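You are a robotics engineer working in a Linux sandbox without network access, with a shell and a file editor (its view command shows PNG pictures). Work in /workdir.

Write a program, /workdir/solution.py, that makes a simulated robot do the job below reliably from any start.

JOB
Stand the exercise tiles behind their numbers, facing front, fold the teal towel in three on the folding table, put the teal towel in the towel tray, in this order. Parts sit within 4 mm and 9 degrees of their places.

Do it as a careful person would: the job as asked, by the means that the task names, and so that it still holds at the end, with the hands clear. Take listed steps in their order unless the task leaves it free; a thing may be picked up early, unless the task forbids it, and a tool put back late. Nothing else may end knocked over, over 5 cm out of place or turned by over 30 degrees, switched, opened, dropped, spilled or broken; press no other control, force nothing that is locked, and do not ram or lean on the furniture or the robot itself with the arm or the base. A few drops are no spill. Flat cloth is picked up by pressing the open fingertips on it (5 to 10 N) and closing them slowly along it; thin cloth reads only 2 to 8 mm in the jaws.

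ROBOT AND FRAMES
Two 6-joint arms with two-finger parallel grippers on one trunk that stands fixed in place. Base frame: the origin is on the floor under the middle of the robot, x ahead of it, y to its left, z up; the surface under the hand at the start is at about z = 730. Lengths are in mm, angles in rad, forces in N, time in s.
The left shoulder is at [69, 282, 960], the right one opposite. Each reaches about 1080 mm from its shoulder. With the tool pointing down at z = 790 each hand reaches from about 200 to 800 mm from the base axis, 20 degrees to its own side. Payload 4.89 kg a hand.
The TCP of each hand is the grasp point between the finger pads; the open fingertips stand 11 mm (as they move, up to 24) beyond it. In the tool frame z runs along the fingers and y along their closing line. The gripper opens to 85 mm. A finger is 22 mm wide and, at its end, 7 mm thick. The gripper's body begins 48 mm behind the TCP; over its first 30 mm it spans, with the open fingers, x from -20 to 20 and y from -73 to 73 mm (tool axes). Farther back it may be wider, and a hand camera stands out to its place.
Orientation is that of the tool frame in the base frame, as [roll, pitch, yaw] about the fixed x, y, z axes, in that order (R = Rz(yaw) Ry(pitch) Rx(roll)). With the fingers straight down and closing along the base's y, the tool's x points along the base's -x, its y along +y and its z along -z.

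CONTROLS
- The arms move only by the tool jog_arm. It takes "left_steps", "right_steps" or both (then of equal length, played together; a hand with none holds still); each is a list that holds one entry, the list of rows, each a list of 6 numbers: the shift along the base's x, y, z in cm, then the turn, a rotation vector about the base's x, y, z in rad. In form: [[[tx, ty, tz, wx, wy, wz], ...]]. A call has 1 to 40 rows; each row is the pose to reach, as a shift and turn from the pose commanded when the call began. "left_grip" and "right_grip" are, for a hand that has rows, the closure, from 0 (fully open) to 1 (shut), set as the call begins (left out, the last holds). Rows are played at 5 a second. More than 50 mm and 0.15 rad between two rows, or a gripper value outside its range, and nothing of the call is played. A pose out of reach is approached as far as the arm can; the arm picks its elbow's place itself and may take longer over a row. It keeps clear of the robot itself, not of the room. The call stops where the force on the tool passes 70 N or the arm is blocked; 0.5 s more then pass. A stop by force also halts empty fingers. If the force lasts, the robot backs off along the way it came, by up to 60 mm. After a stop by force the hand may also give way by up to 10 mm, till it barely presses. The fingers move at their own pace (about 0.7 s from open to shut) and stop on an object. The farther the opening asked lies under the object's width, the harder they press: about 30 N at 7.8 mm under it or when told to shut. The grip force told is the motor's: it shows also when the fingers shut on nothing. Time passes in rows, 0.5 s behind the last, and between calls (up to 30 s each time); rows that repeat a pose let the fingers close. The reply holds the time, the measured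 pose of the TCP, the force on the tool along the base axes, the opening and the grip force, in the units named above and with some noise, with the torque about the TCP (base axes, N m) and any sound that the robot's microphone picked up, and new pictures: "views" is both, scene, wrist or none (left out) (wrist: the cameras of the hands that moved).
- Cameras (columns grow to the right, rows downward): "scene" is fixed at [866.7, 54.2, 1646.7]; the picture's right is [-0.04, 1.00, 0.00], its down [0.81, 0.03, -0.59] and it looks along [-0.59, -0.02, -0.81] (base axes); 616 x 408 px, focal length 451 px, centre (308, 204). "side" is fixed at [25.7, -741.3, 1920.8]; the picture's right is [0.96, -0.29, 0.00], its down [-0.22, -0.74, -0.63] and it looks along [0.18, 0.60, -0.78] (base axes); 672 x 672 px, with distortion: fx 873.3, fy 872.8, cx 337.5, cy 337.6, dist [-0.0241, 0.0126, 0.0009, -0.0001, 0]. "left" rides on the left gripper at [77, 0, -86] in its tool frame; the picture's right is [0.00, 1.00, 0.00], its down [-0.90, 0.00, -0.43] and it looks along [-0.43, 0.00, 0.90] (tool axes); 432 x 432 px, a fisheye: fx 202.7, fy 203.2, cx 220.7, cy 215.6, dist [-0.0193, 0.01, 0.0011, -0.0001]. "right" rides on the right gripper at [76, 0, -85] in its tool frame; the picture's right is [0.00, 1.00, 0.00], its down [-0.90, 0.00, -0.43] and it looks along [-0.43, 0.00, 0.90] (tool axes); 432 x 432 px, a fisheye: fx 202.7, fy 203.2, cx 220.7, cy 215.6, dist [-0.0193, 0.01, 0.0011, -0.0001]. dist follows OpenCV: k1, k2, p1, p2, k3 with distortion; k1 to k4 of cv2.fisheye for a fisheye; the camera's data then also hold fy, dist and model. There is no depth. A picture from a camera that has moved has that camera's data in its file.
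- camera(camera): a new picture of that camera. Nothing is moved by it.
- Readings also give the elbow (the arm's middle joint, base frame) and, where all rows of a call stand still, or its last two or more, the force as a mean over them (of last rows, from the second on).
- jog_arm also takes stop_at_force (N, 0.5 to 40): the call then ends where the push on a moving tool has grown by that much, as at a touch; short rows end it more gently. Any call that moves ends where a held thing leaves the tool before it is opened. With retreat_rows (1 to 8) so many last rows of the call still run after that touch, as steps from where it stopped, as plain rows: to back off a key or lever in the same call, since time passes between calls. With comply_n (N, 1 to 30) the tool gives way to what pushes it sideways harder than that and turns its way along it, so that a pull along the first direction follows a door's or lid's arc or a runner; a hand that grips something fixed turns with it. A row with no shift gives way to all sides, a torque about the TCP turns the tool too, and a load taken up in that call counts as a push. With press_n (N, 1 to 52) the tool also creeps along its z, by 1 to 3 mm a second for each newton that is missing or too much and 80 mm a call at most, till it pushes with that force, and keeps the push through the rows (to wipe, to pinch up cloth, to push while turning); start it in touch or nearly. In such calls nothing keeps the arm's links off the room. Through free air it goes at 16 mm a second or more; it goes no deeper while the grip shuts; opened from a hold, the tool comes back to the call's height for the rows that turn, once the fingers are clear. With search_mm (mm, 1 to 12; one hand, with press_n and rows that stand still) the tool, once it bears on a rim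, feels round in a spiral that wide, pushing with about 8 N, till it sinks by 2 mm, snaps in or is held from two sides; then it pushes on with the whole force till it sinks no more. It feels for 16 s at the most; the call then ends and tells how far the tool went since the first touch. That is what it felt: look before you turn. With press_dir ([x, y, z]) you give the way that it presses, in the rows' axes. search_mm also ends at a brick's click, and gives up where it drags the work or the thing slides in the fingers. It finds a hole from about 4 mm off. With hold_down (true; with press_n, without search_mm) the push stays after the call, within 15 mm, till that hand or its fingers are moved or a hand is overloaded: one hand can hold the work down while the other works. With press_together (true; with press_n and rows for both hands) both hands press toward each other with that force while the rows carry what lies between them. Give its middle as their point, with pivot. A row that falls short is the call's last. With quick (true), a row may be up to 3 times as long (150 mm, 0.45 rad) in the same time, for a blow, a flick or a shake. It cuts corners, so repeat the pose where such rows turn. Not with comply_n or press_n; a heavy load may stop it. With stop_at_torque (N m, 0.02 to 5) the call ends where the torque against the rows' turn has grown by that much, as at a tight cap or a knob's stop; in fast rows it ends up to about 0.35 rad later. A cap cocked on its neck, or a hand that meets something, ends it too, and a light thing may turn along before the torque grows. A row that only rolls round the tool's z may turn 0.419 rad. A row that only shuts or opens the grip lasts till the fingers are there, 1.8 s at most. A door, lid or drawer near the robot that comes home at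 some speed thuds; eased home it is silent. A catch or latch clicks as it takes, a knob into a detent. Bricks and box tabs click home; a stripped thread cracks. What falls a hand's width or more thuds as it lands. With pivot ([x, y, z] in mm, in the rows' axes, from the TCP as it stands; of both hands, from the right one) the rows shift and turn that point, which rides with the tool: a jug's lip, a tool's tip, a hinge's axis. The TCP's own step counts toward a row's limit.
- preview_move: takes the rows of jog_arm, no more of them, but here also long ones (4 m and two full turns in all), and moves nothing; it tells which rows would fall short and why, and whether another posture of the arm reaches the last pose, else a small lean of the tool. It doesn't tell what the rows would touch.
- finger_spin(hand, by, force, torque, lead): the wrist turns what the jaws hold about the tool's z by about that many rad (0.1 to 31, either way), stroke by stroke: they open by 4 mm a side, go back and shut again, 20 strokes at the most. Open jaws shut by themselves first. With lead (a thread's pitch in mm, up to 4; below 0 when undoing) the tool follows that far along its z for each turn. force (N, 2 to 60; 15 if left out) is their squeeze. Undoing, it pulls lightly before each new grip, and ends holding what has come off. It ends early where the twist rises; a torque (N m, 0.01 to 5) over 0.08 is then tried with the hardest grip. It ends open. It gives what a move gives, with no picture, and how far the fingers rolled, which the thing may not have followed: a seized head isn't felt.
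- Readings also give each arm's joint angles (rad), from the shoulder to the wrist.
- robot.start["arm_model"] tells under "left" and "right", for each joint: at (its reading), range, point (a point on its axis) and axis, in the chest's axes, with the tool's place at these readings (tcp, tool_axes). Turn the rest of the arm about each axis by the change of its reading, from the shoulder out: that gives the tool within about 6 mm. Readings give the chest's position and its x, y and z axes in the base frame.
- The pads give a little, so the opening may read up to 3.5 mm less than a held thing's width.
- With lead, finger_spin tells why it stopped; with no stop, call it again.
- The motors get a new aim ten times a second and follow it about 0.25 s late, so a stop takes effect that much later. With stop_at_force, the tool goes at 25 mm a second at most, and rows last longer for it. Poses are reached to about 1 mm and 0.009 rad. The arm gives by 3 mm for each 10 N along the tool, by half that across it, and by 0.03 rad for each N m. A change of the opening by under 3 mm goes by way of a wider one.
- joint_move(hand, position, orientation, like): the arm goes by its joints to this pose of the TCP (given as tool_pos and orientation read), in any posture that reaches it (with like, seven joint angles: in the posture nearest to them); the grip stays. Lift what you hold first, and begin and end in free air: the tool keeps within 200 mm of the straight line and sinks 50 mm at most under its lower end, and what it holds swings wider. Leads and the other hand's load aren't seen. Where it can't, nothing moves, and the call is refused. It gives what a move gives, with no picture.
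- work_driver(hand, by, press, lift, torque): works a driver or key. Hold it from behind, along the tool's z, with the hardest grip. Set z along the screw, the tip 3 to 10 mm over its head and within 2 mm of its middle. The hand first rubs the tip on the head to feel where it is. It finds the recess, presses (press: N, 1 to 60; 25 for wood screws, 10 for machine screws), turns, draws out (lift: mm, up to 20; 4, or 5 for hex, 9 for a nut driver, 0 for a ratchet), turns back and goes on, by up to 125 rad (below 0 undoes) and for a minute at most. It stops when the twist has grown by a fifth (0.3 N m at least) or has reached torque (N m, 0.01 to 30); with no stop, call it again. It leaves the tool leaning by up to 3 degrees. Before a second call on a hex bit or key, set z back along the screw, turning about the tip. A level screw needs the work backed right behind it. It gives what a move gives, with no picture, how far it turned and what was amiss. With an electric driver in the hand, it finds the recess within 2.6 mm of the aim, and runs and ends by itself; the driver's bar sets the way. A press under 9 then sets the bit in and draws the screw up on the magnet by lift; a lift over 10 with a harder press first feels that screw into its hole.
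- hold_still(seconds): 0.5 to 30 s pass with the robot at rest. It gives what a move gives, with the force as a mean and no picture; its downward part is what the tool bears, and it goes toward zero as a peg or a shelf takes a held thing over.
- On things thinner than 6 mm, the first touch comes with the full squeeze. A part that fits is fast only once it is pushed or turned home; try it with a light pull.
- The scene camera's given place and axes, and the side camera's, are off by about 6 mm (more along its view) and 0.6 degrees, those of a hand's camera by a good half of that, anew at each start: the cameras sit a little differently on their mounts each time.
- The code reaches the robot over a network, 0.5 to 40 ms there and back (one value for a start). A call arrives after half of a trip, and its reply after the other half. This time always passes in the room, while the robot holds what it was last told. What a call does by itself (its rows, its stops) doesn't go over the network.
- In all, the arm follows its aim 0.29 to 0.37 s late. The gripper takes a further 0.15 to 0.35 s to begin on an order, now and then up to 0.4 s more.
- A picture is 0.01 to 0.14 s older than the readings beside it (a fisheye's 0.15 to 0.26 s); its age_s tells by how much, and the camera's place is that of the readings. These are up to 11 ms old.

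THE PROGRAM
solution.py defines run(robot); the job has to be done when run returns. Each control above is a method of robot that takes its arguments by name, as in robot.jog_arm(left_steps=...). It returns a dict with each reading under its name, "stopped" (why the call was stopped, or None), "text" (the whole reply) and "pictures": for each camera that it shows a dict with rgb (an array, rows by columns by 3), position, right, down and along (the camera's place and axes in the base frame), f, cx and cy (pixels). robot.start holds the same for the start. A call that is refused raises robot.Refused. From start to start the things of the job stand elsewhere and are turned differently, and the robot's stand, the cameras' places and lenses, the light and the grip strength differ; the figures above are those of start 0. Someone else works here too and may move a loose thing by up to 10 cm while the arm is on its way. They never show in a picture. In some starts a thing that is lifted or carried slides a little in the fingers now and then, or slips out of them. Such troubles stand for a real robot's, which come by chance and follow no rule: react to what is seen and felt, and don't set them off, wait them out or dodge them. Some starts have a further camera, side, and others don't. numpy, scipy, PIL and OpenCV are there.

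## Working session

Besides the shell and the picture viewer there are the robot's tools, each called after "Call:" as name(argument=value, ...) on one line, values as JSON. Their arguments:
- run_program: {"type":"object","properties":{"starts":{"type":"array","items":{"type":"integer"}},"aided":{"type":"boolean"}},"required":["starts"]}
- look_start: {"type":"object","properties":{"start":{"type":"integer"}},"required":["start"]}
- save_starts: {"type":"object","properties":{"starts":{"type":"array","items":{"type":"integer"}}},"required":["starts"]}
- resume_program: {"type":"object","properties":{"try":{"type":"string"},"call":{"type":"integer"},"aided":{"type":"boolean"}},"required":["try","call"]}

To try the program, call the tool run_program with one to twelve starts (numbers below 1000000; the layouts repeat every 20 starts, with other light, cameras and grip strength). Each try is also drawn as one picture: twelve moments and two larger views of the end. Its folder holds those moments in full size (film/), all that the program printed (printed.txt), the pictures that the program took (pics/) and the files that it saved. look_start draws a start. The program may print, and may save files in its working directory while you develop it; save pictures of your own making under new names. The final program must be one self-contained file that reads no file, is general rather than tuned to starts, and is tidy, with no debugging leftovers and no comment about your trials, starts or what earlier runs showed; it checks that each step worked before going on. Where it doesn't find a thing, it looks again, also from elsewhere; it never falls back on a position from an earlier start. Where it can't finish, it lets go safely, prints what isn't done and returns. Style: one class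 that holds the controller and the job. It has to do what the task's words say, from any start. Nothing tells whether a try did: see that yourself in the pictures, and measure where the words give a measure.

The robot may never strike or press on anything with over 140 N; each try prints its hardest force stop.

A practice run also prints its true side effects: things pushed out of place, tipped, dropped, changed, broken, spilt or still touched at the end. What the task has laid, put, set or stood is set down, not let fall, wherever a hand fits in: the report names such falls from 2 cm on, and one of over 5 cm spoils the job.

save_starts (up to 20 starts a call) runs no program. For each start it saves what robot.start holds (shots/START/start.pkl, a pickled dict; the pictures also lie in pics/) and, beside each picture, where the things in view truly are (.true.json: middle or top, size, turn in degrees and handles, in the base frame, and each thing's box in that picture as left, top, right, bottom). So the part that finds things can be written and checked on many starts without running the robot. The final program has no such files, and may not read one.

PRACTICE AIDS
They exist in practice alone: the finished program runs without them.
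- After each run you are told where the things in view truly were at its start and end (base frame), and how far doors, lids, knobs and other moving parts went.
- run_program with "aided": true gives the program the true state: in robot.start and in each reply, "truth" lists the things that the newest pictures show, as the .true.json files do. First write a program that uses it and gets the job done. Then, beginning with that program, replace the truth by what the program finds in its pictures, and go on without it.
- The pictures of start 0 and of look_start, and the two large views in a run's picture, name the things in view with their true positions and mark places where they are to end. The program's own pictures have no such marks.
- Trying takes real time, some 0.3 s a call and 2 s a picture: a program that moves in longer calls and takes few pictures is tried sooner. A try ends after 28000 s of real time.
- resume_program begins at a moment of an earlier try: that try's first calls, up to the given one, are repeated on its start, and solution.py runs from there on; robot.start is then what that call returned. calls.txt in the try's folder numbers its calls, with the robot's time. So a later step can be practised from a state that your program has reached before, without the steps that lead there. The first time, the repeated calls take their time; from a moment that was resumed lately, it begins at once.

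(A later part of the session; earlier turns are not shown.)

Call:
run_program(starts=[2000,2022,2044,2066,2087,2109,2131,2157,2163,2188,2210,2235])

```text
start 2000: the program ran to its end; ended at 451 s after 245 calls; force stops 0; side effects: none; picture: runs/044_start2000/film.png
truly, at the start (base frame, mm): exercise stand middle [517.0, 91.0, 743.0], turned -92.0 degrees; exercise tile middle [605.0, 93.0, 777.0], turned -92.0 degrees; exercise tile middle [601.0, -13.0, 777.0], turned -92.0 degrees; exercise tile middle [612.0, 305.0, 777.0], turned -92.0 degrees; exercise tile middle [603.0, 40.0, 777.0], turned -92.0 degrees; exercise tile middle [610.0, 252.0, 777.0], turned -92.0 degrees; exercise tile middle [607.0, 146.0, 777.0], turned -92.0 degrees; exercise tile middle [609.0, 199.0, 777.0], turned -92.0 degrees; teal towel middle [351.0, -201.0, 750.0], its own corners [[349.0, -227.0, 733.0], [418.0, -303.0, 737.0], [436.0, -81.0, 743.0], [172.0, -141.0, 733.0]], 33% lying open; folding table top [585.0, -345.0, 730.0], turned -90.0 degrees; towel tray top [345.0, 175.0, 735.0], turned -90.0 degrees; tile holder middle [603.0, 146.0, 743.0], turned -92.0 degrees; towel tray middle [345.0, 175.0, 745.0], turned -90.0 degrees; thumb nut middle [583.0, 455.0, 737.0], turned -90.0 degrees; thumb nut middle [529.0, 455.0, 737.0], turned -90.0 degrees; thumb nut middle [637.0, 455.0, 737.0], turned -90.0 degrees
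truly, at the end (base frame, mm): exercise stand middle [516.0, 90.0, 743.0], turned -93.0 degrees; exercise tile middle [527.0, 249.0, 777.0], turned -92.0 degrees; exercise tile middle [524.0, 196.0, 777.0], turned -93.0 degrees; exercise tile middle [522.0, 143.0, 777.0], turned -92.0 degrees; exercise tile middle [519.0, 90.0, 777.0], turned -92.0 degrees; exercise tile middle [517.0, 37.0, 777.0], turned -92.0 degrees; exercise tile middle [515.0, -16.0, 777.0], turned -92.0 degrees; exercise tile middle [514.0, -69.0, 777.0], turned -92.0 degrees; teal towel middle [346.0, 177.0, 744.0], its own corners [[281.0, 32.0, 746.0], [284.0, 318.0, 746.0], [427.0, 319.0, 746.0], [425.0, 29.0, 757.0]], 35% lying open; folding table top [585.0, -345.0, 730.0], turned -90.0 degrees; towel tray top [345.0, 175.0, 735.0], turned -90.0 degrees; thumb nut middle [475.0, 455.0, 737.0], turned -90.0 degrees; thumb nut middle [529.0, 455.0, 737.0], turned -90.0 degrees; keeper strip middle [600.0, 562.0, 746.0], turned -90.0 degrees; keeper strip middle [600.0, 514.0, 746.0], turned -90.0 degrees; keeper strip middle [600.0, 610.0, 746.0], turned -90.0 degrees
The job is done.

start 2022: the program ran to its end; ended at 440 s after 246 calls; force stops 0; side effects: none; picture: runs/044_start2022/film.png
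truly, at the start (base frame, mm): exercise stand middle [592.0, 14.0, 743.0], turned -93.0 degrees; exercise tile middle [684.0, 15.0, 777.0], turned -90.0 degrees; exercise tile middle [684.0, -91.0, 777.0], turned -90.0 degrees; exercise tile middle [684.0, 227.0, 777.0], turned -90.0 degrees; exercise tile middle [684.0, -38.0, 777.0], turned -90.0 degrees; exercise tile middle [684.0, 174.0, 777.0], turned -90.0 degrees; exercise tile middle [684.0, 68.0, 777.0], turned -90.0 degrees; exercise tile middle [684.0, 121.0, 777.0], turned -90.0 degrees; teal towel middle [401.0, -301.0, 750.0], its own corners [[399.0, -327.0, 733.0], [468.0, -402.0, 737.0], [486.0, -181.0, 743.0], [222.0, -241.0, 733.0]], 33% lying open; folding table top [635.0, -445.0, 730.0], turned -90.0 degrees; towel tray top [395.0, 75.0, 735.0], turned -90.0 degrees; purple shorts middle [851.0, -478.0, 768.0], its own corners (two of the hem, then the upper outer ends) [[807.0, -464.0, 736.0], [805.0, -594.0, 736.0], [909.0, -602.0, 741.0], [947.0, -456.0, 737.0]], the middle of its top edge [865.0, -555.0, 736.0], 18% lying open; tile holder middle [680.0, 68.0, 743.0], turned -90.0 degrees; towel tray middle [395.0, 75.0, 745.0], turned -90.0 degrees; wash basket middle [869.0, -350.0, 772.0], turned -95.0 degrees; thumb nut middle [525.0, 355.0, 737.0], turned -90.0 degrees
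truly, at the end (base frame, mm): exercise stand middle [593.0, 13.0, 743.0], turned -93.0 degrees; exercise tile middle [607.0, 171.0, 777.0], turned -93.0 degrees; exercise tile middle [603.0, 120.0, 777.0], turned -93.0 degrees; exercise tile middle [600.0, 65.0, 777.0], turned -94.0 degrees; exercise tile middle [597.0, 13.0, 777.0], turned -94.0 degrees; exercise tile middle [593.0, -40.0, 777.0], turned -94.0 degrees; exercise tile middle [590.0, -93.0, 777.0], turned -93.0 degrees; exercise tile middle [586.0, -146.0, 777.0], turned -93.0 degrees; teal towel middle [397.0, 80.0, 744.0], its own corners [[338.0, -66.0, 744.0], [331.0, 221.0, 747.0], [474.0, 220.0, 751.0], [471.0, -69.0, 754.0]], 33% lying open; folding table top [635.0, -445.0, 730.0], turned -90.0 degrees; towel tray top [395.0, 75.0, 735.0], turned -90.0 degrees; side rail middle [650.0, 555.0, 747.0], turned -90.0 degrees; keeper strip middle [650.0, 510.0, 746.0], turned -90.0 degrees; side rail middle [650.0, 605.0, 747.0], turned -90.0 degrees; thumb nut middle [525.0, 355.0, 737.0], turned -90.0 degrees; keeper strip middle [650.0, 462.0, 746.0], turned -90.0 degrees
The job is done.

start 2044: the program ran to its end; ended at 469 s after 251 calls; force stops 0; side effects: none; picture: runs/044_start2044/film.png
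truly, at the start (base frame, mm): exercise stand middle [510.0, 55.0, 743.0], turned -88.0 degrees; exercise tile middle [613.0, 21.0, 777.0], turned -91.0 degrees; exercise tile middle [611.0, -85.0, 777.0], turned -91.0 degrees; exercise tile middle [618.0, 233.0, 777.0], turned -91.0 degrees; exercise tile middle [612.0, -32.0, 777.0], turned -91.0 degrees; exercise tile middle [617.0, 180.0, 777.0], turned -91.0 degrees; exercise tile middle [615.0, 74.0, 777.0], turned -91.0 degrees; exercise tile middle [616.0, 127.0, 777.0], turned -91.0 degrees; teal towel middle [351.0, -301.0, 750.0], its own corners [[349.0, -327.0, 733.0], [418.0, -402.0, 737.0], [436.0, -181.0, 743.0], [172.0, -241.0, 733.0]], 33% lying open; folding table top [585.0, -445.0, 730.0], turned -90.0 degrees; towel tray top [345.0, 75.0, 735.0], turned -90.0 degrees; tile holder middle [611.0, 74.0, 743.0], turned -91.0 degrees; thumb nut middle [529.0, 355.0, 737.0], turned -90.0 degrees; towel tray middle [345.0, 75.0, 745.0], turned -90.0 degrees; thumb nut middle [583.0, 355.0, 737.0], turned -90.0 degrees; thumb nut middle [475.0, 355.0, 737.0], turned -90.0 degrees
truly, at the end (base frame, mm): exercise stand middle [510.0, 54.0, 743.0], turned -88.0 degrees; exercise tile middle [509.0, 213.0, 777.0], turned -88.0 degrees; exercise tile middle [509.0, 160.0, 777.0], turned -88.0 degrees; exercise tile middle [512.0, 107.0, 777.0], turned -88.0 degrees; exercise tile middle [513.0, 54.0, 777.0], turned -88.0 degrees; exercise tile middle [515.0, 1.0, 777.0], turned -88.0 degrees; exercise tile middle [518.0, -52.0, 777.0], turned -88.0 degrees; exercise tile middle [519.0, -105.0, 777.0], turned -88.0 degrees; teal towel middle [345.0, 79.0, 744.0], its own corners [[288.0, -63.0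, 759.0], [278.0, 222.0, 746.0], [421.0, 224.0, 751.0], [426.0, -66.0, 746.0]], 34% lying open; folding table top [585.0, -445.0, 730.0], turned -90.0 degrees; towel tray top [345.0, 75.0, 735.0], turned -90.0 degrees; side rail middle [600.0, 555.0, 747.0], turned -90.0 degrees; keeper strip middle [600.0, 510.0, 746.0], turned -90.0 degrees; side rail middle [600.0, 605.0, 747.0], turned -90.0 degrees; keeper strip middle [600.0, 462.0, 746.0], turned -90.0 degrees; strip rest middle [600.0, 462.0, 736.0], turned -90.0 degrees
The job is done.

start 2066: the program ran to its end; ended at 493 s after 262 calls; force stops 0; side effects: none; picture: runs/044_start2066/film.png
truly, at the start (base frame, mm): exercise stand middle [521.0, 139.0, 743.0], turned -87.0 degrees; exercise tile middle [623.0, 105.0, 777.0], turned -87.0 degrees; exercise tile middle [628.0, 0.0, 777.0], turned -87.0 degrees; exercise tile middle [613.0, 317.0, 777.0], turned -87.0 degrees; exercise tile middle [625.0, 53.0, 777.0], turned -87.0 degrees; exercise tile middle [616.0, 264.0, 777.0], turned -87.0 degrees; exercise tile middle [621.0, 158.0, 777.0], turned -87.0 degrees; exercise tile middle [618.0, 211.0, 777.0], turned -87.0 degrees; teal towel middle [351.0, -201.0, 750.0], its own corners [[349.0, -227.0, 733.0], [418.0, -303.0, 737.0], [436.0, -81.0, 743.0], [172.0, -141.0, 733.0]], 33% lying open; folding table top [585.0, -345.0, 730.0], turned -90.0 degrees; towel tray top [345.0, 175.0, 735.0], turned -90.0 degrees; press cap middle [688.0, 455.0, 738.0], turned -90.0 degrees; thumb nut middle [637.0, 455.0, 737.0], turned -90.0 degrees; press cap middle [736.0, 455.0, 738.0], turned -90.0 degrees; thumb nut middle [583.0, 455.0, 737.0], turned -90.0 degrees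; keeper strip middle [600.0, 514.0, 746.0], turned -90.0 degrees
truly, at the end (base frame, mm): exercise stand middle [520.0, 138.0, 743.0], turned -87.0 degrees; exercise tile middle [515.0, 297.0, 777.0], turned -87.0 degrees; exercise tile middle [518.0, 244.0, 777.0], turned -87.0 degrees; exercise tile middle [522.0, 191.0, 777.0], turned -87.0 degrees; exercise tile middle [524.0, 138.0, 777.0], turned -87.0 degrees; exercise tile middle [527.0, 85.0, 777.0], turned -87.0 degrees; exercise tile middle [531.0, 33.0, 777.0], turned -87.0 degrees; exercise tile middle [533.0, -21.0, 777.0], turned -87.0 degrees; teal towel middle [348.0, 176.0, 744.0], its own corners [[421.0, 33.0, 748.0], [425.0, 321.0, 751.0], [283.0, 321.0, 744.0], [283.0, 34.0, 748.0]], 34% lying open; folding table top [585.0, -345.0, 730.0], turned -90.0 degrees; towel tray top [345.0, 175.0, 735.0], turned -90.0 degrees; thumb nut middle [475.0, 455.0, 737.0], turned -90.0 degrees; thumb nut middle [529.0, 455.0, 737.0], turned -90.0 degrees; keeper strip middle [600.0, 562.0, 746.0], turned -90.0 degrees; keeper strip middle [600.0, 514.0, 746.0], turned -90.0 degrees; keeper strip middle [600.0, 610.0, 746.0], turned -90.0 degrees
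The job is done.

start 2087: the program ran to its end; ended at 838 s after 427 calls; force stops 0; side effects: none; picture: runs/044_start2087/film.png
truly, at the start (base frame, mm): exercise stand middle [625.0, 194.0, 743.0], turned -88.0 degrees; exercise tile middle [716.0, 154.0, 777.0], turned -90.0 degrees; exercise tile middle [715.0, 48.0, 777.0], turned -90.0 degrees; exercise tile middle [717.0, 366.0, 777.0], turned -90.0 degrees; exercise tile middle [715.0, 101.0, 777.0], turned -90.0 degrees; exercise tile middle [717.0, 313.0, 777.0], turned -90.0 degrees; exercise tile middle [716.0, 207.0, 777.0], turned -90.0 degrees; exercise tile middle [716.0, 260.0, 777.0], turned -90.0 degrees; teal towel middle [451.0, -151.0, 750.0], its own corners [[449.0, -177.0, 733.0], [518.0, -253.0, 737.0], [536.0, -31.0, 743.0], [272.0, -91.0, 733.0]], 33% lying open; folding table top [685.0, -295.0, 730.0], turned -90.0 degrees; towel tray top [445.0, 225.0, 735.0], turned -90.0 degrees; towel tray middle [445.0, 225.0, 745.0], turned -90.0 degrees; tile holder middle [712.0, 207.0, 743.0], turned -90.0 degrees; thumb nut middle [575.0, 505.0, 737.0], turned -90.0 degrees; thumb nut middle [629.0, 505.0, 737.0], turned -90.0 degrees; purple shorts middle [885.0, -311.0, 768.0], its own corners (two of the hem, then the upper outer ends) [[840.0, -301.0, 736.0], [849.0, -431.0, 736.0], [954.0, -429.0, 741.0], [979.0, -281.0, 737.0]], the middle of its top edge [906.0, -387.0, 736.0], 18% lying open
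truly, at the end (base frame, mm): exercise stand middle [625.0, 192.0, 743.0], turned -88.0 degrees; exercise tile middle [623.0, 352.0, 777.0], turned -88.0 degrees; exercise tile middle [624.0, 299.0, 777.0], turned -88.0 degrees; exercise tile middle [626.0, 244.0, 777.0], turned -88.0 degrees; exercise tile middle [629.0, 192.0, 777.0], turned -87.0 degrees; exercise tile middle [631.0, 139.0, 777.0], turned -88.0 degrees; exercise tile middle [632.0, 87.0, 777.0], turned -88.0 degrees; exercise tile middle [634.0, 33.0, 777.0], turned -88.0 degrees; teal towel middle [448.0, 226.0, 744.0], its own corners [[528.0, 81.0, 740.0], [522.0, 372.0, 751.0], [381.0, 370.0, 745.0], [392.0, 82.0, 749.0]], 34% lying open; folding table top [685.0, -295.0, 730.0], turned -90.0 degrees; towel tray top [445.0, 225.0, 735.0], turned -90.0 degrees; thumb nut middle [575.0, 505.0, 737.0], turned -90.0 degrees; thumb nut middle [629.0, 505.0, 737.0], turned -90.0 degrees; folded grey shorts middle [471.0, -810.0, 754.0], turned -89.0 degrees; thumb nut middle [683.0, 505.0, 737.0], turned -90.0 degrees; folded grey shorts middle [463.0, -813.0, 738.0], turned -91.0 degrees
The job is done.

start 2109: the program ran to its end; ended at 454 s after 247 calls; force stops 0; side effects: none; picture: runs/044_start2109/film.png
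truly, at the start (base frame, mm): exercise stand middle [512.0, 173.0, 743.0], turned -89.0 degrees; exercise tile middle [606.0, 220.0, 777.0], turned -94.0 degrees; exercise tile middle [598.0, 114.0, 777.0], turned -94.0 degrees; exercise tile middle [622.0, 432.0, 777.0], turned -94.0 degrees; exercise tile middle [602.0, 167.0, 777.0], turned -94.0 degrees; exercise tile middle [618.0, 379.0, 777.0], turned -94.0 degrees; exercise tile middle [610.0, 273.0, 777.0], turned -94.0 degrees; exercise tile middle [614.0, 326.0, 777.0], turned -94.0 degrees; teal towel middle [351.0, -101.0, 750.0], its own corners [[349.0, -127.0, 733.0], [418.0, -203.0, 737.0], [436.0, 19.0, 743.0], [172.0, -41.0, 733.0]], 33% lying open; folding table top [585.0, -245.0, 730.0], turned -90.0 degrees; towel tray top [345.0, 275.0, 735.0], turned -90.0 degrees; thumb nut middle [583.0, 555.0, 737.0], turned -90.0 degrees; thumb nut middle [637.0, 555.0, 737.0], turned -90.0 degrees; thumb nut middle [529.0, 555.0, 737.0], turned -90.0 degrees; press cap middle [688.0, 555.0, 738.0], turned -90.0 degrees; tile holder middle [606.0, 273.0, 743.0], turned -94.0 degrees
truly, at the end (base frame, mm): exercise stand middle [511.0, 172.0, 743.0], turned -89.0 degrees; exercise tile middle [512.0, 331.0, 777.0], turned -89.0 degrees; exercise tile middle [514.0, 278.0, 777.0], turned -89.0 degrees; exercise tile middle [514.0, 225.0, 777.0], turned -89.0 degrees; exercise tile middle [515.0, 172.0, 777.0], turned -89.0 degrees; exercise tile middle [516.0, 119.0, 777.0], turned -89.0 degrees; exercise tile middle [517.0, 66.0, 777.0], turned -89.0 degrees; exercise tile middle [518.0, 13.0, 777.0], turned -89.0 degrees; teal towel middle [347.0, 277.0, 744.0], its own corners [[285.0, 133.0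, 751.0], [282.0, 419.0, 745.0], [422.0, 423.0, 753.0], [427.0, 132.0, 748.0]], 34% lying open; folding table top [585.0, -245.0, 730.0], turned -90.0 degrees; towel tray top [345.0, 275.0, 735.0], turned -90.0 degrees; thumb nut middle [475.0, 555.0, 737.0], turned -90.0 degrees; thumb nut middle [529.0, 555.0, 737.0], turned -90.0 degrees; thumb nut middle [583.0, 555.0, 737.0], turned -90.0 degrees; keeper strip middle [600.0, 614.0, 746.0], turned -90.0 degrees; stopwatch middle [601.0, -630.0, 739.0], turned -82.0 degrees
The job is done.

start 2131: the program ran to its end; ended at 450 s after 248 calls; force stops 0; side effects: none; picture: runs/044_start2131/film.png
truly, at the start (base frame, mm): exercise stand middle [539.0, -2.0, 743.0], turned -98.0 degrees; exercise tile middle [651.0, 33.0, 777.0], turned -94.0 degrees; exercise tile middle [643.0, -73.0, 777.0], turned -94.0 degrees; exercise tile middle [666.0, 244.0, 777.0], turned -94.0 degrees; exercise tile middle [647.0, -20.0, 777.0], turned -94.0 degrees; exercise tile middle [662.0, 191.0, 777.0], turned -94.0 degrees; exercise tile middle [655.0, 85.0, 777.0], turned -94.0 degrees; exercise tile middle [658.0, 138.0, 777.0], turned -94.0 degrees; teal towel middle [351.0, -251.0, 750.0], its own corners [[349.0, -277.0, 733.0], [418.0, -352.0, 737.0], [436.0, -131.0, 743.0], [172.0, -191.0, 733.0]], 33% lying open; folding table top [585.0, -395.0, 730.0], turned -90.0 degrees; towel tray top [345.0, 125.0, 735.0], turned -90.0 degrees; purple shorts middle [827.0, -379.0, 768.0], its own corners (two of the hem, then the upper outer ends) [[782.0, -367.0, 736.0], [788.0, -498.0, 736.0], [892.0, -499.0, 741.0], [921.0, -351.0, 737.0]], the middle of its top edge [845.0, -455.0,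 736.0], 18% lying open; tile holder middle [651.0, 86.0, 743.0], turned -94.0 degrees; wash basket middle [836.0, -250.0, 772.0], turned -91.0 degrees; towel tray middle [345.0, 125.0, 745.0], turned -90.0 degrees; thumb nut middle [529.0, 405.0, 737.0], turned -90.0 degrees
truly, at the end (base frame, mm): exercise stand middle [539.0, -2.0, 743.0], turned -98.0 degrees; exercise tile middle [565.0, 155.0, 777.0], turned -99.0 degrees; exercise tile middle [558.0, 102.0, 777.0], turned -99.0 degrees; exercise tile middle [550.0, 50.0, 777.0], turned -99.0 degrees; exercise tile middle [543.0, -3.0, 777.0], turned -98.0 degrees; exercise tile middle [535.0, -54.0, 777.0], turned -99.0 degrees; exercise tile middle [527.0, -107.0, 777.0], turned -98.0 degrees; exercise tile middle [519.0, -160.0, 777.0], turned -99.0 degrees; teal towel middle [347.0, 129.0, 744.0], its own corners [[283.0, -14.0, 747.0], [293.0, 271.0, 743.0], [421.0, 276.0, 763.0], [425.0, -15.0, 746.0]], 33% lying open; folding table top [585.0, -395.0, 730.0], turned -90.0 degrees; towel tray top [345.0, 125.0, 735.0], turned -90.0 degrees; keeper strip middle [600.0, 560.0, 746.0], turned -90.0 degrees; thumb nut middle [475.0, 405.0, 737.0], turned -90.0 degrees; keeper strip middle [600.0, 512.0, 746.0], turned -90.0 degrees; side rail middle [600.0, 605.0, 747.0], turned -90.0 degrees; keeper strip middle [600.0, 464.0, 746.0], turned -90.0 degrees
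The job is done.

start 2157: the program ran to its end; ended at 445 s after 245 calls; force stops 0; side effects: none; picture: runs/044_start2157/film.png
truly, at the start (base frame, mm): exercise stand middle [574.0, 25.0, 743.0], turned -89.0 degrees; exercise tile middle [656.0, -19.0, 777.0], turned -91.0 degrees; exercise tile middle [654.0, -125.0, 777.0], turned -91.0 degrees; exercise tile middle [659.0, 193.0, 777.0], turned -91.0 degrees; exercise tile middle [655.0, -72.0, 777.0], turned -91.0 degrees; exercise tile middle [658.0, 140.0, 777.0], turned -91.0 degrees; exercise tile middle [657.0, 34.0, 777.0], turned -91.0 degrees; exercise tile middle [657.0, 87.0, 777.0], turned -91.0 degrees; teal towel middle [401.0, -301.0, 750.0], its own corners [[399.0, -327.0, 733.0], [468.0, -402.0, 737.0], [486.0, -181.0, 743.0], [222.0, -241.0, 733.0]], 33% lying open; folding table top [635.0, -445.0, 730.0], turned -90.0 degrees; towel tray top [395.0, 75.0, 735.0], turned -90.0 degrees; tile holder middle [653.0, 34.0, 743.0], turned -91.0 degrees; towel tray middle [395.0, 75.0, 745.0], turned -90.0 degrees; thumb nut middle [525.0, 355.0, 737.0], turned -90.0 degrees; thumb nut middle [579.0, 355.0, 737.0], turned -90.0 degrees; thumb nut middle [633.0, 355.0, 737.0], turned -90.0 degrees
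truly, at the end (base frame, mm): exercise stand middle [574.0, 24.0, 743.0], turned -89.0 degrees; exercise tile middle [574.0, 183.0, 777.0], turned -89.0 degrees; exercise tile middle [576.0, 131.0, 777.0], turned -89.0 degrees; exercise tile middle [578.0, 77.0, 777.0], turned -89.0 degrees; exercise tile middle [579.0, 24.0, 777.0], turned -89.0 degrees; exercise tile middle [579.0, -29.0, 777.0], turned -89.0 degrees; exercise tile middle [581.0, -82.0, 777.0], turned -89.0 degrees; exercise tile middle [582.0, -135.0, 777.0], turned -89.0 degrees; teal towel middle [399.0, 86.0, 745.0], its own corners [[344.0, -59.0, 743.0], [331.0, 227.0, 749.0], [474.0, 229.0, 748.0], [475.0, -62.0, 755.0]], 35% lying open; folding table top [635.0, -445.0, 730.0], turned -90.0 degrees; towel tray top [395.0, 75.0, 735.0], turned -90.0 degrees; side rail middle [650.0, 555.0, 747.0], turned -90.0 degrees; keeper strip middle [650.0, 510.0, 746.0], turned -90.0 degrees; side rail middle [650.0, 605.0, 747.0], turned -90.0 degrees; thumb nut middle [525.0, 355.0, 737.0], turned -90.0 degrees; keeper strip middle [650.0, 462.0, 746.0], turned -90.0 degrees
The job is done.

start 2163: the program ran to its end; ended at 532 s after 346 calls; force stops 0; side effects: none; picture: runs/044_start2163/film.png
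truly, at the start (base frame, mm): exercise stand middle [513.0, 122.0, 743.0], turned -89.0 degrees; exercise tile middle [632.0, 86.0, 777.0], turned -88.0 degrees; exercise tile middle [635.0, -20.0, 777.0], turned -88.0 degrees; exercise tile middle [625.0, 298.0, 777.0], turned -88.0 degrees; exercise tile middle [633.0, 33.0, 777.0], turned -88.0 degrees; exercise tile middle [626.0, 245.0, 777.0], turned -88.0 degrees; exercise tile middle [630.0, 139.0, 777.0], turned -88.0 degrees; exercise tile middle [628.0, 192.0, 777.0], turned -88.0 degrees; teal towel middle [351.0, -201.0, 750.0], its own corners [[349.0, -227.0, 733.0], [418.0, -303.0, 737.0], [436.0, -81.0, 743.0], [172.0, -141.0, 733.0]], 33% lying open; folding table top [585.0, -345.0, 730.0], turned -90.0 degrees; towel tray top [345.0, 175.0, 735.0], turned -90.0 degrees; wash basket middle [816.0, -228.0, 772.0], turned -94.0 degrees; purple shorts middle [800.0, -357.0, 768.0], its own corners (two of the hem, then the upper outer ends) [[756.0, -343.0, 736.0], [756.0, -474.0, 736.0], [860.0, -479.0, 741.0], [896.0, -333.0, 737.0]], the middle of its top edge [816.0, -434.0, 736.0], 18% lying open; tile holder middle [626.0, 139.0, 743.0], turned -88.0 degrees; thumb nut middle [637.0, 455.0, 737.0], turned -90.0 degrees; press cap middle [688.0, 455.0, 738.0], turned -90.0 degrees
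truly, at the end (base frame, mm): exercise stand middle [516.0, 123.0, 743.0], turned -91.0 degrees; exercise tile middle [523.0, 282.0, 777.0], turned -91.0 degrees; exercise tile middle [460.0, 239.0, 758.0], turned -90.0 degrees; exercise tile middle [522.0, 175.0, 777.0], turned -91.0 degrees; exercise tile middle [520.0, 123.0, 777.0], turned -91.0 degrees; exercise tile middle [520.0, 70.0, 777.0], turned -91.0 degrees; exercise tile middle [519.0, 17.0, 777.0], turned -91.0 degrees; exercise tile middle [518.0, -36.0, 777.0], turned -91.0 degrees; teal towel middle [351.0, -201.0, 750.0], its own corners [[349.0, -227.0, 733.0], [418.0, -303.0, 737.0], [436.0, -81.0, 743.0], [172.0, -141.0, 733.0]], 33% lying open; folding table top [585.0, -345.0, 730.0], turned -90.0 degrees; towel tray top [338.0, 173.0, 735.0], turned -88.0 degrees; thumb nut middle [475.0, 455.0, 737.0], turned -90.0 degrees; thumb nut middle [529.0, 455.0, 737.0], turned -90.0 degrees; keeper strip middle [600.0, 514.0, 746.0], turned -90.0 degrees; keeper strip middle [600.0, 562.0, 746.0], turned -90.0 degrees; keeper strip middle [600.0, 610.0, 746.0], turned -90.0 degrees
Stopped: tiles [2] do not stand in their slots.
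Not done: stand the tiles behind their numbers; fold the towel in three; put the towel in the tray.

start 2188: the program ran to its end; ended at 457 s after 247 calls; force stops 0; side effects: none; picture: runs/044_start2188/film.png
truly, at the start (base frame, mm): exercise stand middle [566.0, 155.0, 743.0], turned -90.0 degrees; exercise tile middle [663.0, 107.0, 777.0], turned -94.0 degrees; exercise tile middle [655.0, 2.0, 777.0], turned -94.0 degrees; exercise tile middle [680.0, 319.0, 777.0], turned -94.0 degrees; exercise tile middle [659.0, 54.0, 777.0], turned -94.0 degrees; exercise tile middle [676.0, 266.0, 777.0], turned -94.0 degrees; exercise tile middle [667.0, 160.0, 777.0], turned -94.0 degrees; exercise tile middle [671.0, 213.0, 777.0], turned -94.0 degrees; teal towel middle [401.0, -201.0, 750.0], its own corners [[399.0, -227.0, 733.0], [468.0, -303.0, 737.0], [486.0, -81.0, 743.0], [222.0, -141.0, 733.0]], 33% lying open; folding table top [635.0, -345.0, 730.0], turned -90.0 degrees; towel tray top [395.0, 175.0, 735.0], turned -90.0 degrees; tile holder middle [663.0, 160.0, 743.0], turned -94.0 degrees; thumb nut middle [579.0, 455.0, 737.0], turned -90.0 degrees; thumb nut middle [525.0, 455.0, 737.0], turned -90.0 degrees; thumb nut middle [633.0, 455.0, 737.0], turned -90.0 degrees; towel tray middle [395.0, 175.0, 745.0], turned -90.0 degrees
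truly, at the end (base frame, mm): exercise stand middle [566.0, 154.0, 743.0], turned -90.0 degrees; exercise tile middle [569.0, 313.0, 777.0], turned -90.0 degrees; exercise tile middle [569.0, 260.0, 777.0], turned -90.0 degrees; exercise tile middle [570.0, 207.0, 777.0], turned -90.0 degrees; exercise tile middle [570.0, 154.0, 777.0], turned -90.0 degrees; exercise tile middle [569.0, 101.0, 777.0], turned -90.0 degrees; exercise tile middle [569.0, 48.0, 777.0], turned -90.0 degrees; exercise tile middle [570.0, -6.0, 777.0], turned -90.0 degrees; teal towel middle [397.0, 178.0, 744.0], its own corners [[330.0, 37.0, 749.0], [335.0, 326.0, 745.0], [474.0, 325.0, 753.0], [474.0, 31.0, 748.0]], 35% lying open; folding table top [635.0, -345.0, 730.0], turned -90.0 degrees; towel tray top [395.0, 175.0, 735.0], turned -90.0 degrees; thumb nut middle [525.0, 455.0, 737.0], turned -90.0 degrees; thumb nut middle [579.0, 455.0, 737.0], turned -90.0 degrees; keeper strip middle [650.0, 562.0, 746.0], turned -90.0 degrees; keeper strip middle [650.0, 514.0, 746.0], turned -90.0 degrees; keeper strip middle [650.0, 610.0, 746.0], turned -90.0 degrees
The job is done.

start 2210: the program ran to its end; ended at 519 s after 272 calls; force stops 0; side effects: none; picture: runs/044_start2210/film.png
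truly, at the start (base frame, mm): exercise stand middle [528.0, -19.0, 743.0], turned -87.0 degrees; exercise tile middle [644.0, 59.0, 777.0], turned -93.0 degrees; exercise tile middle [639.0, -47.0, 777.0], turned -93.0 degrees; exercise tile middle [654.0, 271.0, 777.0], turned -93.0 degrees; exercise tile middle [641.0, 6.0, 777.0], turned -93.0 degrees; exercise tile middle [651.0, 218.0, 777.0], turned -93.0 degrees; exercise tile middle [646.0, 112.0, 777.0], turned -93.0 degrees; exercise tile middle [649.0, 165.0, 777.0], turned -93.0 degrees; teal towel middle [351.0, -251.0, 750.0], its own corners [[349.0, -277.0, 733.0], [418.0, -352.0, 737.0], [436.0, -131.0, 743.0], [172.0, -191.0, 733.0]], 33% lying open; folding table top [585.0, -395.0, 730.0], turned -90.0 degrees; towel tray top [345.0, 125.0, 735.0], turned -90.0 degrees; tile holder middle [642.0, 112.0, 743.0], turned -93.0 degrees; towel tray middle [345.0, 125.0, 745.0], turned -90.0 degrees; thumb nut middle [529.0, 405.0, 737.0], turned -90.0 degrees; thumb nut middle [583.0, 405.0, 737.0], turned -90.0 degrees; purple shorts middle [819.0, -402.0, 768.0], its own corners (two of the hem, then the upper outer ends) [[774.0, -391.0, 736.0], [784.0, -521.0, 736.0], [888.0, -519.0, 741.0], [913.0, -371.0, 737.0]], the middle of its top edge [840.0, -477.0, 736.0], 18% lying open
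truly, at the end (base frame, mm): exercise stand middle [528.0, -19.0, 743.0], turned -87.0 degrees; exercise tile middle [523.0, 140.0, 777.0], turned -87.0 degrees; exercise tile middle [526.0, 87.0, 777.0], turned -87.0 degrees; exercise tile middle [529.0, 33.0, 777.0], turned -87.0 degrees; exercise tile middle [532.0, -20.0, 777.0], turned -87.0 degrees; exercise tile middle [535.0, -72.0, 777.0], turned -87.0 degrees; exercise tile middle [539.0, -125.0, 777.0], turned -87.0 degrees; exercise tile middle [541.0, -178.0, 777.0], turned -87.0 degrees; teal towel middle [346.0, 132.0, 744.0], its own corners [[419.0, -17.0, 739.0], [426.0, 274.0, 749.0], [283.0, 275.0, 748.0], [281.0, -11.0, 744.0]], 33% lying open; folding table top [585.0, -395.0, 730.0], turned -90.0 degrees; towel tray top [345.0, 125.0, 735.0], turned -90.0 degrees; keeper strip middle [600.0, 560.0, 746.0], turned -90.0 degrees; keeper strip middle [600.0, 512.0, 746.0], turned -90.0 degrees; thumb nut middle [475.0, 405.0, 737.0], turned -90.0 degrees; side rail middle [600.0, 605.0, 747.0], turned -90.0 degrees; keeper strip middle [600.0, 464.0, 746.0], turned -90.0 degrees
The job is done.

start 2235: the program ran to its end; ended at 455 s after 246 calls; force stops 0; side effects: none; picture: runs/044_start2235/film.png
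truly, at the start (base frame, mm): exercise stand middle [533.0, 212.0, 743.0], turned -92.0 degrees; exercise tile middle [618.0, 198.0, 777.0], turned -90.0 degrees; exercise tile middle [618.0, 92.0, 777.0], turned -90.0 degrees; exercise tile middle [617.0, 410.0, 777.0], turned -90.0 degrees; exercise tile middle [618.0, 145.0, 777.0], turned -90.0 degrees; exercise tile middle [617.0, 357.0, 777.0], turned -90.0 degrees; exercise tile middle [618.0, 251.0, 777.0], turned -90.0 degrees; exercise tile middle [618.0, 304.0, 777.0], turned -90.0 degrees; teal towel middle [351.0, -101.0, 750.0], its own corners [[349.0, -127.0, 733.0], [418.0, -202.0, 737.0], [436.0, 19.0, 743.0], [172.0, -41.0, 733.0]], 33% lying open; folding table top [585.0, -245.0, 730.0], turned -90.0 degrees; towel tray top [345.0, 275.0, 735.0], turned -90.0 degrees; wash basket middle [799.0, -163.0, 772.0], turned -92.0 degrees; purple shorts middle [789.0, -292.0, 768.0], its own corners (two of the hem, then the upper outer ends) [[744.0, -280.0, 736.0], [749.0, -410.0, 736.0], [853.0, -412.0, 741.0], [883.0, -265.0, 737.0]], the middle of its top edge [807.0, -368.0, 736.0], 18% lying open; tile holder middle [614.0, 251.0, 743.0], turned -90.0 degrees; thumb nut middle [529.0, 555.0, 737.0], turned -90.0 degrees; thumb nut middle [475.0, 555.0, 737.0], turned -90.0 degrees
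truly, at the end (base frame, mm): exercise stand middle [533.0, 210.0, 743.0], turned -92.0 degrees; exercise tile middle [541.0, 369.0, 777.0], turned -92.0 degrees; exercise tile middle [540.0, 316.0, 777.0], turned -92.0 degrees; exercise tile middle [539.0, 263.0, 777.0], turned -92.0 degrees; exercise tile middle [536.0, 210.0, 777.0], turned -92.0 degrees; exercise tile middle [536.0, 157.0, 777.0], turned -92.0 degrees; exercise tile middle [534.0, 104.0, 777.0], turned -92.0 degrees; exercise tile middle [532.0, 51.0, 777.0], turned -91.0 degrees; teal towel middle [345.0, 280.0, 745.0], its own corners [[280.0, 137.0, 750.0], [281.0, 422.0, 747.0], [421.0, 422.0, 752.0], [423.0, 133.0, 746.0]], 34% lying open; folding table top [585.0, -245.0, 730.0], turned -90.0 degrees; towel tray top [345.0, 275.0, 735.0], turned -90.0 degrees; thumb nut middle [475.0, 555.0, 737.0], turned -90.0 degrees; thumb nut middle [529.0, 555.0, 737.0], turned -90.0 degrees; thumb nut middle [583.0, 555.0, 737.0], turned -90.0 degrees; keeper strip middle [600.0, 614.0, 746.0], turned -90.0 degrees; stopwatch middle [601.0, -630.0, 739.0], turned -82.0 degrees
The job is done.
```

View /workdir/runs/044_start2163/film.png

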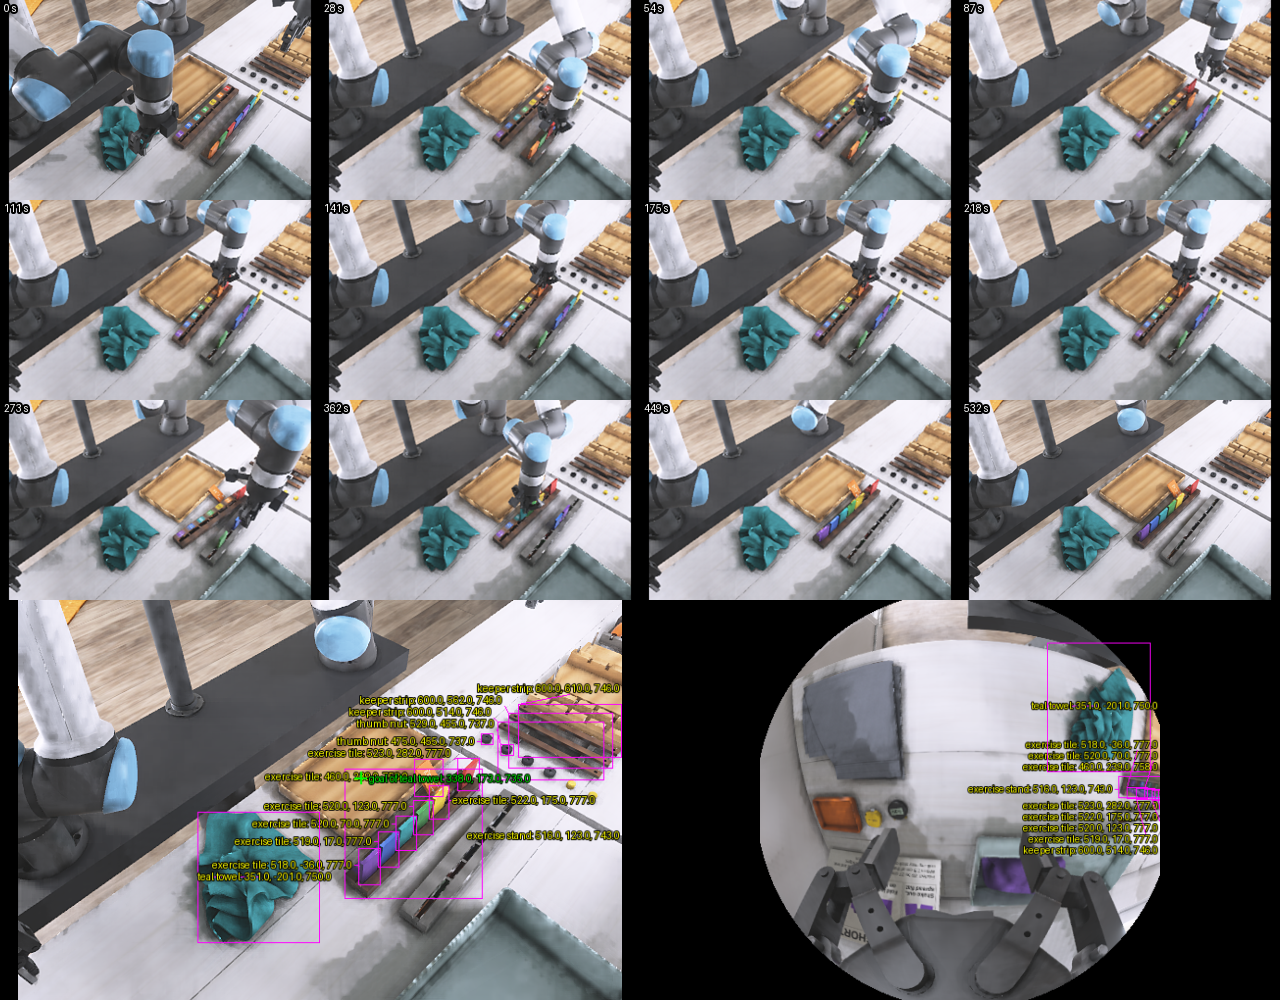

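```bash
cd /workdir; ls runs/044_start2163/pics/*.png | xargs -n1 basename | cut -c1-3 | tr '\n' ' '; echo; awk '{printf "%s:%s:%s ", $1,$2,substr($4,1,1)}' runs/044_start2163/calls.txt | cut -c1-2600; ls *.py
```

```text
000 000 000 000 003 006 008 011 013 016 018 026 040 042 054 056 059 061 063 066 068 076 080 082 085 105 124 144 163 203 205 207 209 212 214 216 218 221 223 225 232 235 237 239 252 254 261 273 275 282 293 295 302 314 316 322 335 337 340 342 344 346 348 350 352 354 357 359 361 363 365 367 369 371 374 376 378 380 382 384 386 388 
1:2.8:j 2:4.8:j 3:4.8:c 4:8.8:j 5:8.8:c 6:13.1:j 7:13.1:c 8:14.9:j 9:14.9:c 10:18.8:j 11:18.8:c 12:22.1:j 13:22.1:c 14:24.5:j 15:24.5:c 16:27.6:j 17:28.9:j 18:31.0:j 19:32.3:j 20:36.2:j 21:36.2:c 22:38.1:j 23:40.5:j 24:41.8:j 25:43.3:j 26:44.8:j 27:46.3:j 28:48.1:j 29:50.0:j 30:51.1:j 31:54.0:j 32:54.0:c 33:55.7:j 34:55.7:c 35:59.2:j 36:60.5:j 37:62.8:j 38:64.1:j 39:68.4:j 40:70.5:j 41:71.6:j 42:74.1:j 43:74.1:c 44:78.0:j 45:78.0:c 46:82.0:j 47:82.0:c 48:83.7:j 49:83.7:c 50:85.5:j 51:85.6:c 52:87.4:j 53:87.4:c 54:89.2:j 55:89.2:c 56:92.1:j 57:93.4:j 58:95.7:j 59:97.0:j 60:99.1:j 61:99.1:c 62:101.0:j 63:104.7:j 64:104.7:c 65:108.8:j 66:108.8:c 67:111.1:j 68:111.1:c 69:113.0:j 70:113.9:j 71:115.2:j 72:116.5:j 73:117.9:j 74:119.2:j 75:120.5:j 76:121.8:j 77:123.1:j 78:124.4:j 79:125.7:j 80:127.0:j 81:128.3:j 82:129.6:j 83:130.7:j 84:132.4:j 85:132.4:c 86:134.3:j 87:135.4:j 88:136.8:j 89:138.1:j 90:139.4:j 91:140.7:j 92:142.0:j 93:143.3:j 94:144.6:j 95:145.9:j 96:147.2:j 97:148.5:j 98:149.8:j 99:151.1:j 100:152.2:j 101:153.9:j 102:153.9:c 103:155.8:j 104:156.9:j 105:158.2:j 106:159.5:j 107:160.9:j 108:162.2:j 109:163.5:j 110:164.8:j 111:166.1:j 112:167.4:j 113:168.7:j 114:170.0:j 115:171.3:j 116:172.6:j 117:173.7:j 118:175.4:j 119:175.4:c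 120:177.4:j 121:178.4:j 122:179.7:j 123:181.0:j 124:182.3:j 125:183.6:j 126:184.9:j 127:186.2:j 128:187.5:j 129:188.8:j 130:190.2:j 131:191.5:j 132:192.8:j 133:194.1:j 134:195.2:j 135:196.9:j 136:196.9:c 137:198.8:j 138:199.8:j 139:201.1:j 140:202.4:j 141:203.7:j 142:205.0:j 143:206.3:j 144:207.6:j 145:208.9:j 146:210.2:j 147:211.5:j 148:212.9:j 149:214.2:j 150:215.5:j 151:216.6:j 152:218.3:j 153:219.2:j 154:221.3:j 155:223.0:j 156:223.7:j 157:225.0:j 158:226.3:j 159:227.7:j 160:229.0:j 161:230.3:j 162:231.6:j 163:232.9:j 164:234.2:j 165:235.5:j 166:236.8:j 167:238.1:j 168:239.4:j 169:241.5:j 170:242.6:j 171:244.5:j 172:244.5:c 173:247.9:j 174:247.9:c 175:252.1:j 176:252.1:c 177:254.2:j 178:254.2:c 179:257.1:j 180:257.1:c 181:261.0:j 182:261.0:c 183:264.6:j 184:264.6:c 185:268.9:j 186:268.9:c 187:272.5:j 188:272.6:c 189:276.5:j 190:276.5:c 191:278.2:j 192:278.2:c 193:281.2:j 194:282.6:j 195:284.9:j 196:286.2:j 197:289.7:j 198:289.7:c 199:291.6:j 200:295.2:j 201:295.3:c 202:299.3:j 203:299.3:c 204:301.6:j 205:301.6:c 206:303.4:j 207:305.4:j 208:306.7:j 209:308.2:j 210:309.7:j 211:311.2:j 212:312.7:j 213:314.3:j 214:316.4:j 215:317.5:j 216:319.6:j 217:319.6:c 218:321.3:j 219:321.3:c 220:324.2:j 221:325.5:j 222:327.6:j 223:328.9:j 224:332.0:j 225:332.0:c 226:334.0:j 227:336.0:j 228:337.3:j 229:338.8:j 230:340.3:j 231:341.8:j 23
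crop.py
devlib.py
e1.py
e2.py
e3.py
e4.py
e5.py
e6.py
ed.py
empty.py
endview.py
inhand.py
inj.py
layouts.py
mont.py
off.py
plans.py
solution.py
summ.py
t1.py
t10.py
t11.py
t12.py
t13.py
t14.py
t15.py
t16.py
t17.py
t18.py
t19.py
t2.py
t20.py
t21.py
t22.py
t23.py
t24.py
t25.py
t26.py
t27.py
t28.py
t29.py
t3.py
t30.py
t31.py
t32.py
t33.py
t34.py
t35.py
t36.py
t4.py
t5.py
t6.py
t7.py
t8.py
t9.py
tl.py
tm.py
vis.py
x1.py
x2.py
x3.py
x4.py
x5.py
x6.py
x7.py
x8.py
x9.py
xlib.py
```

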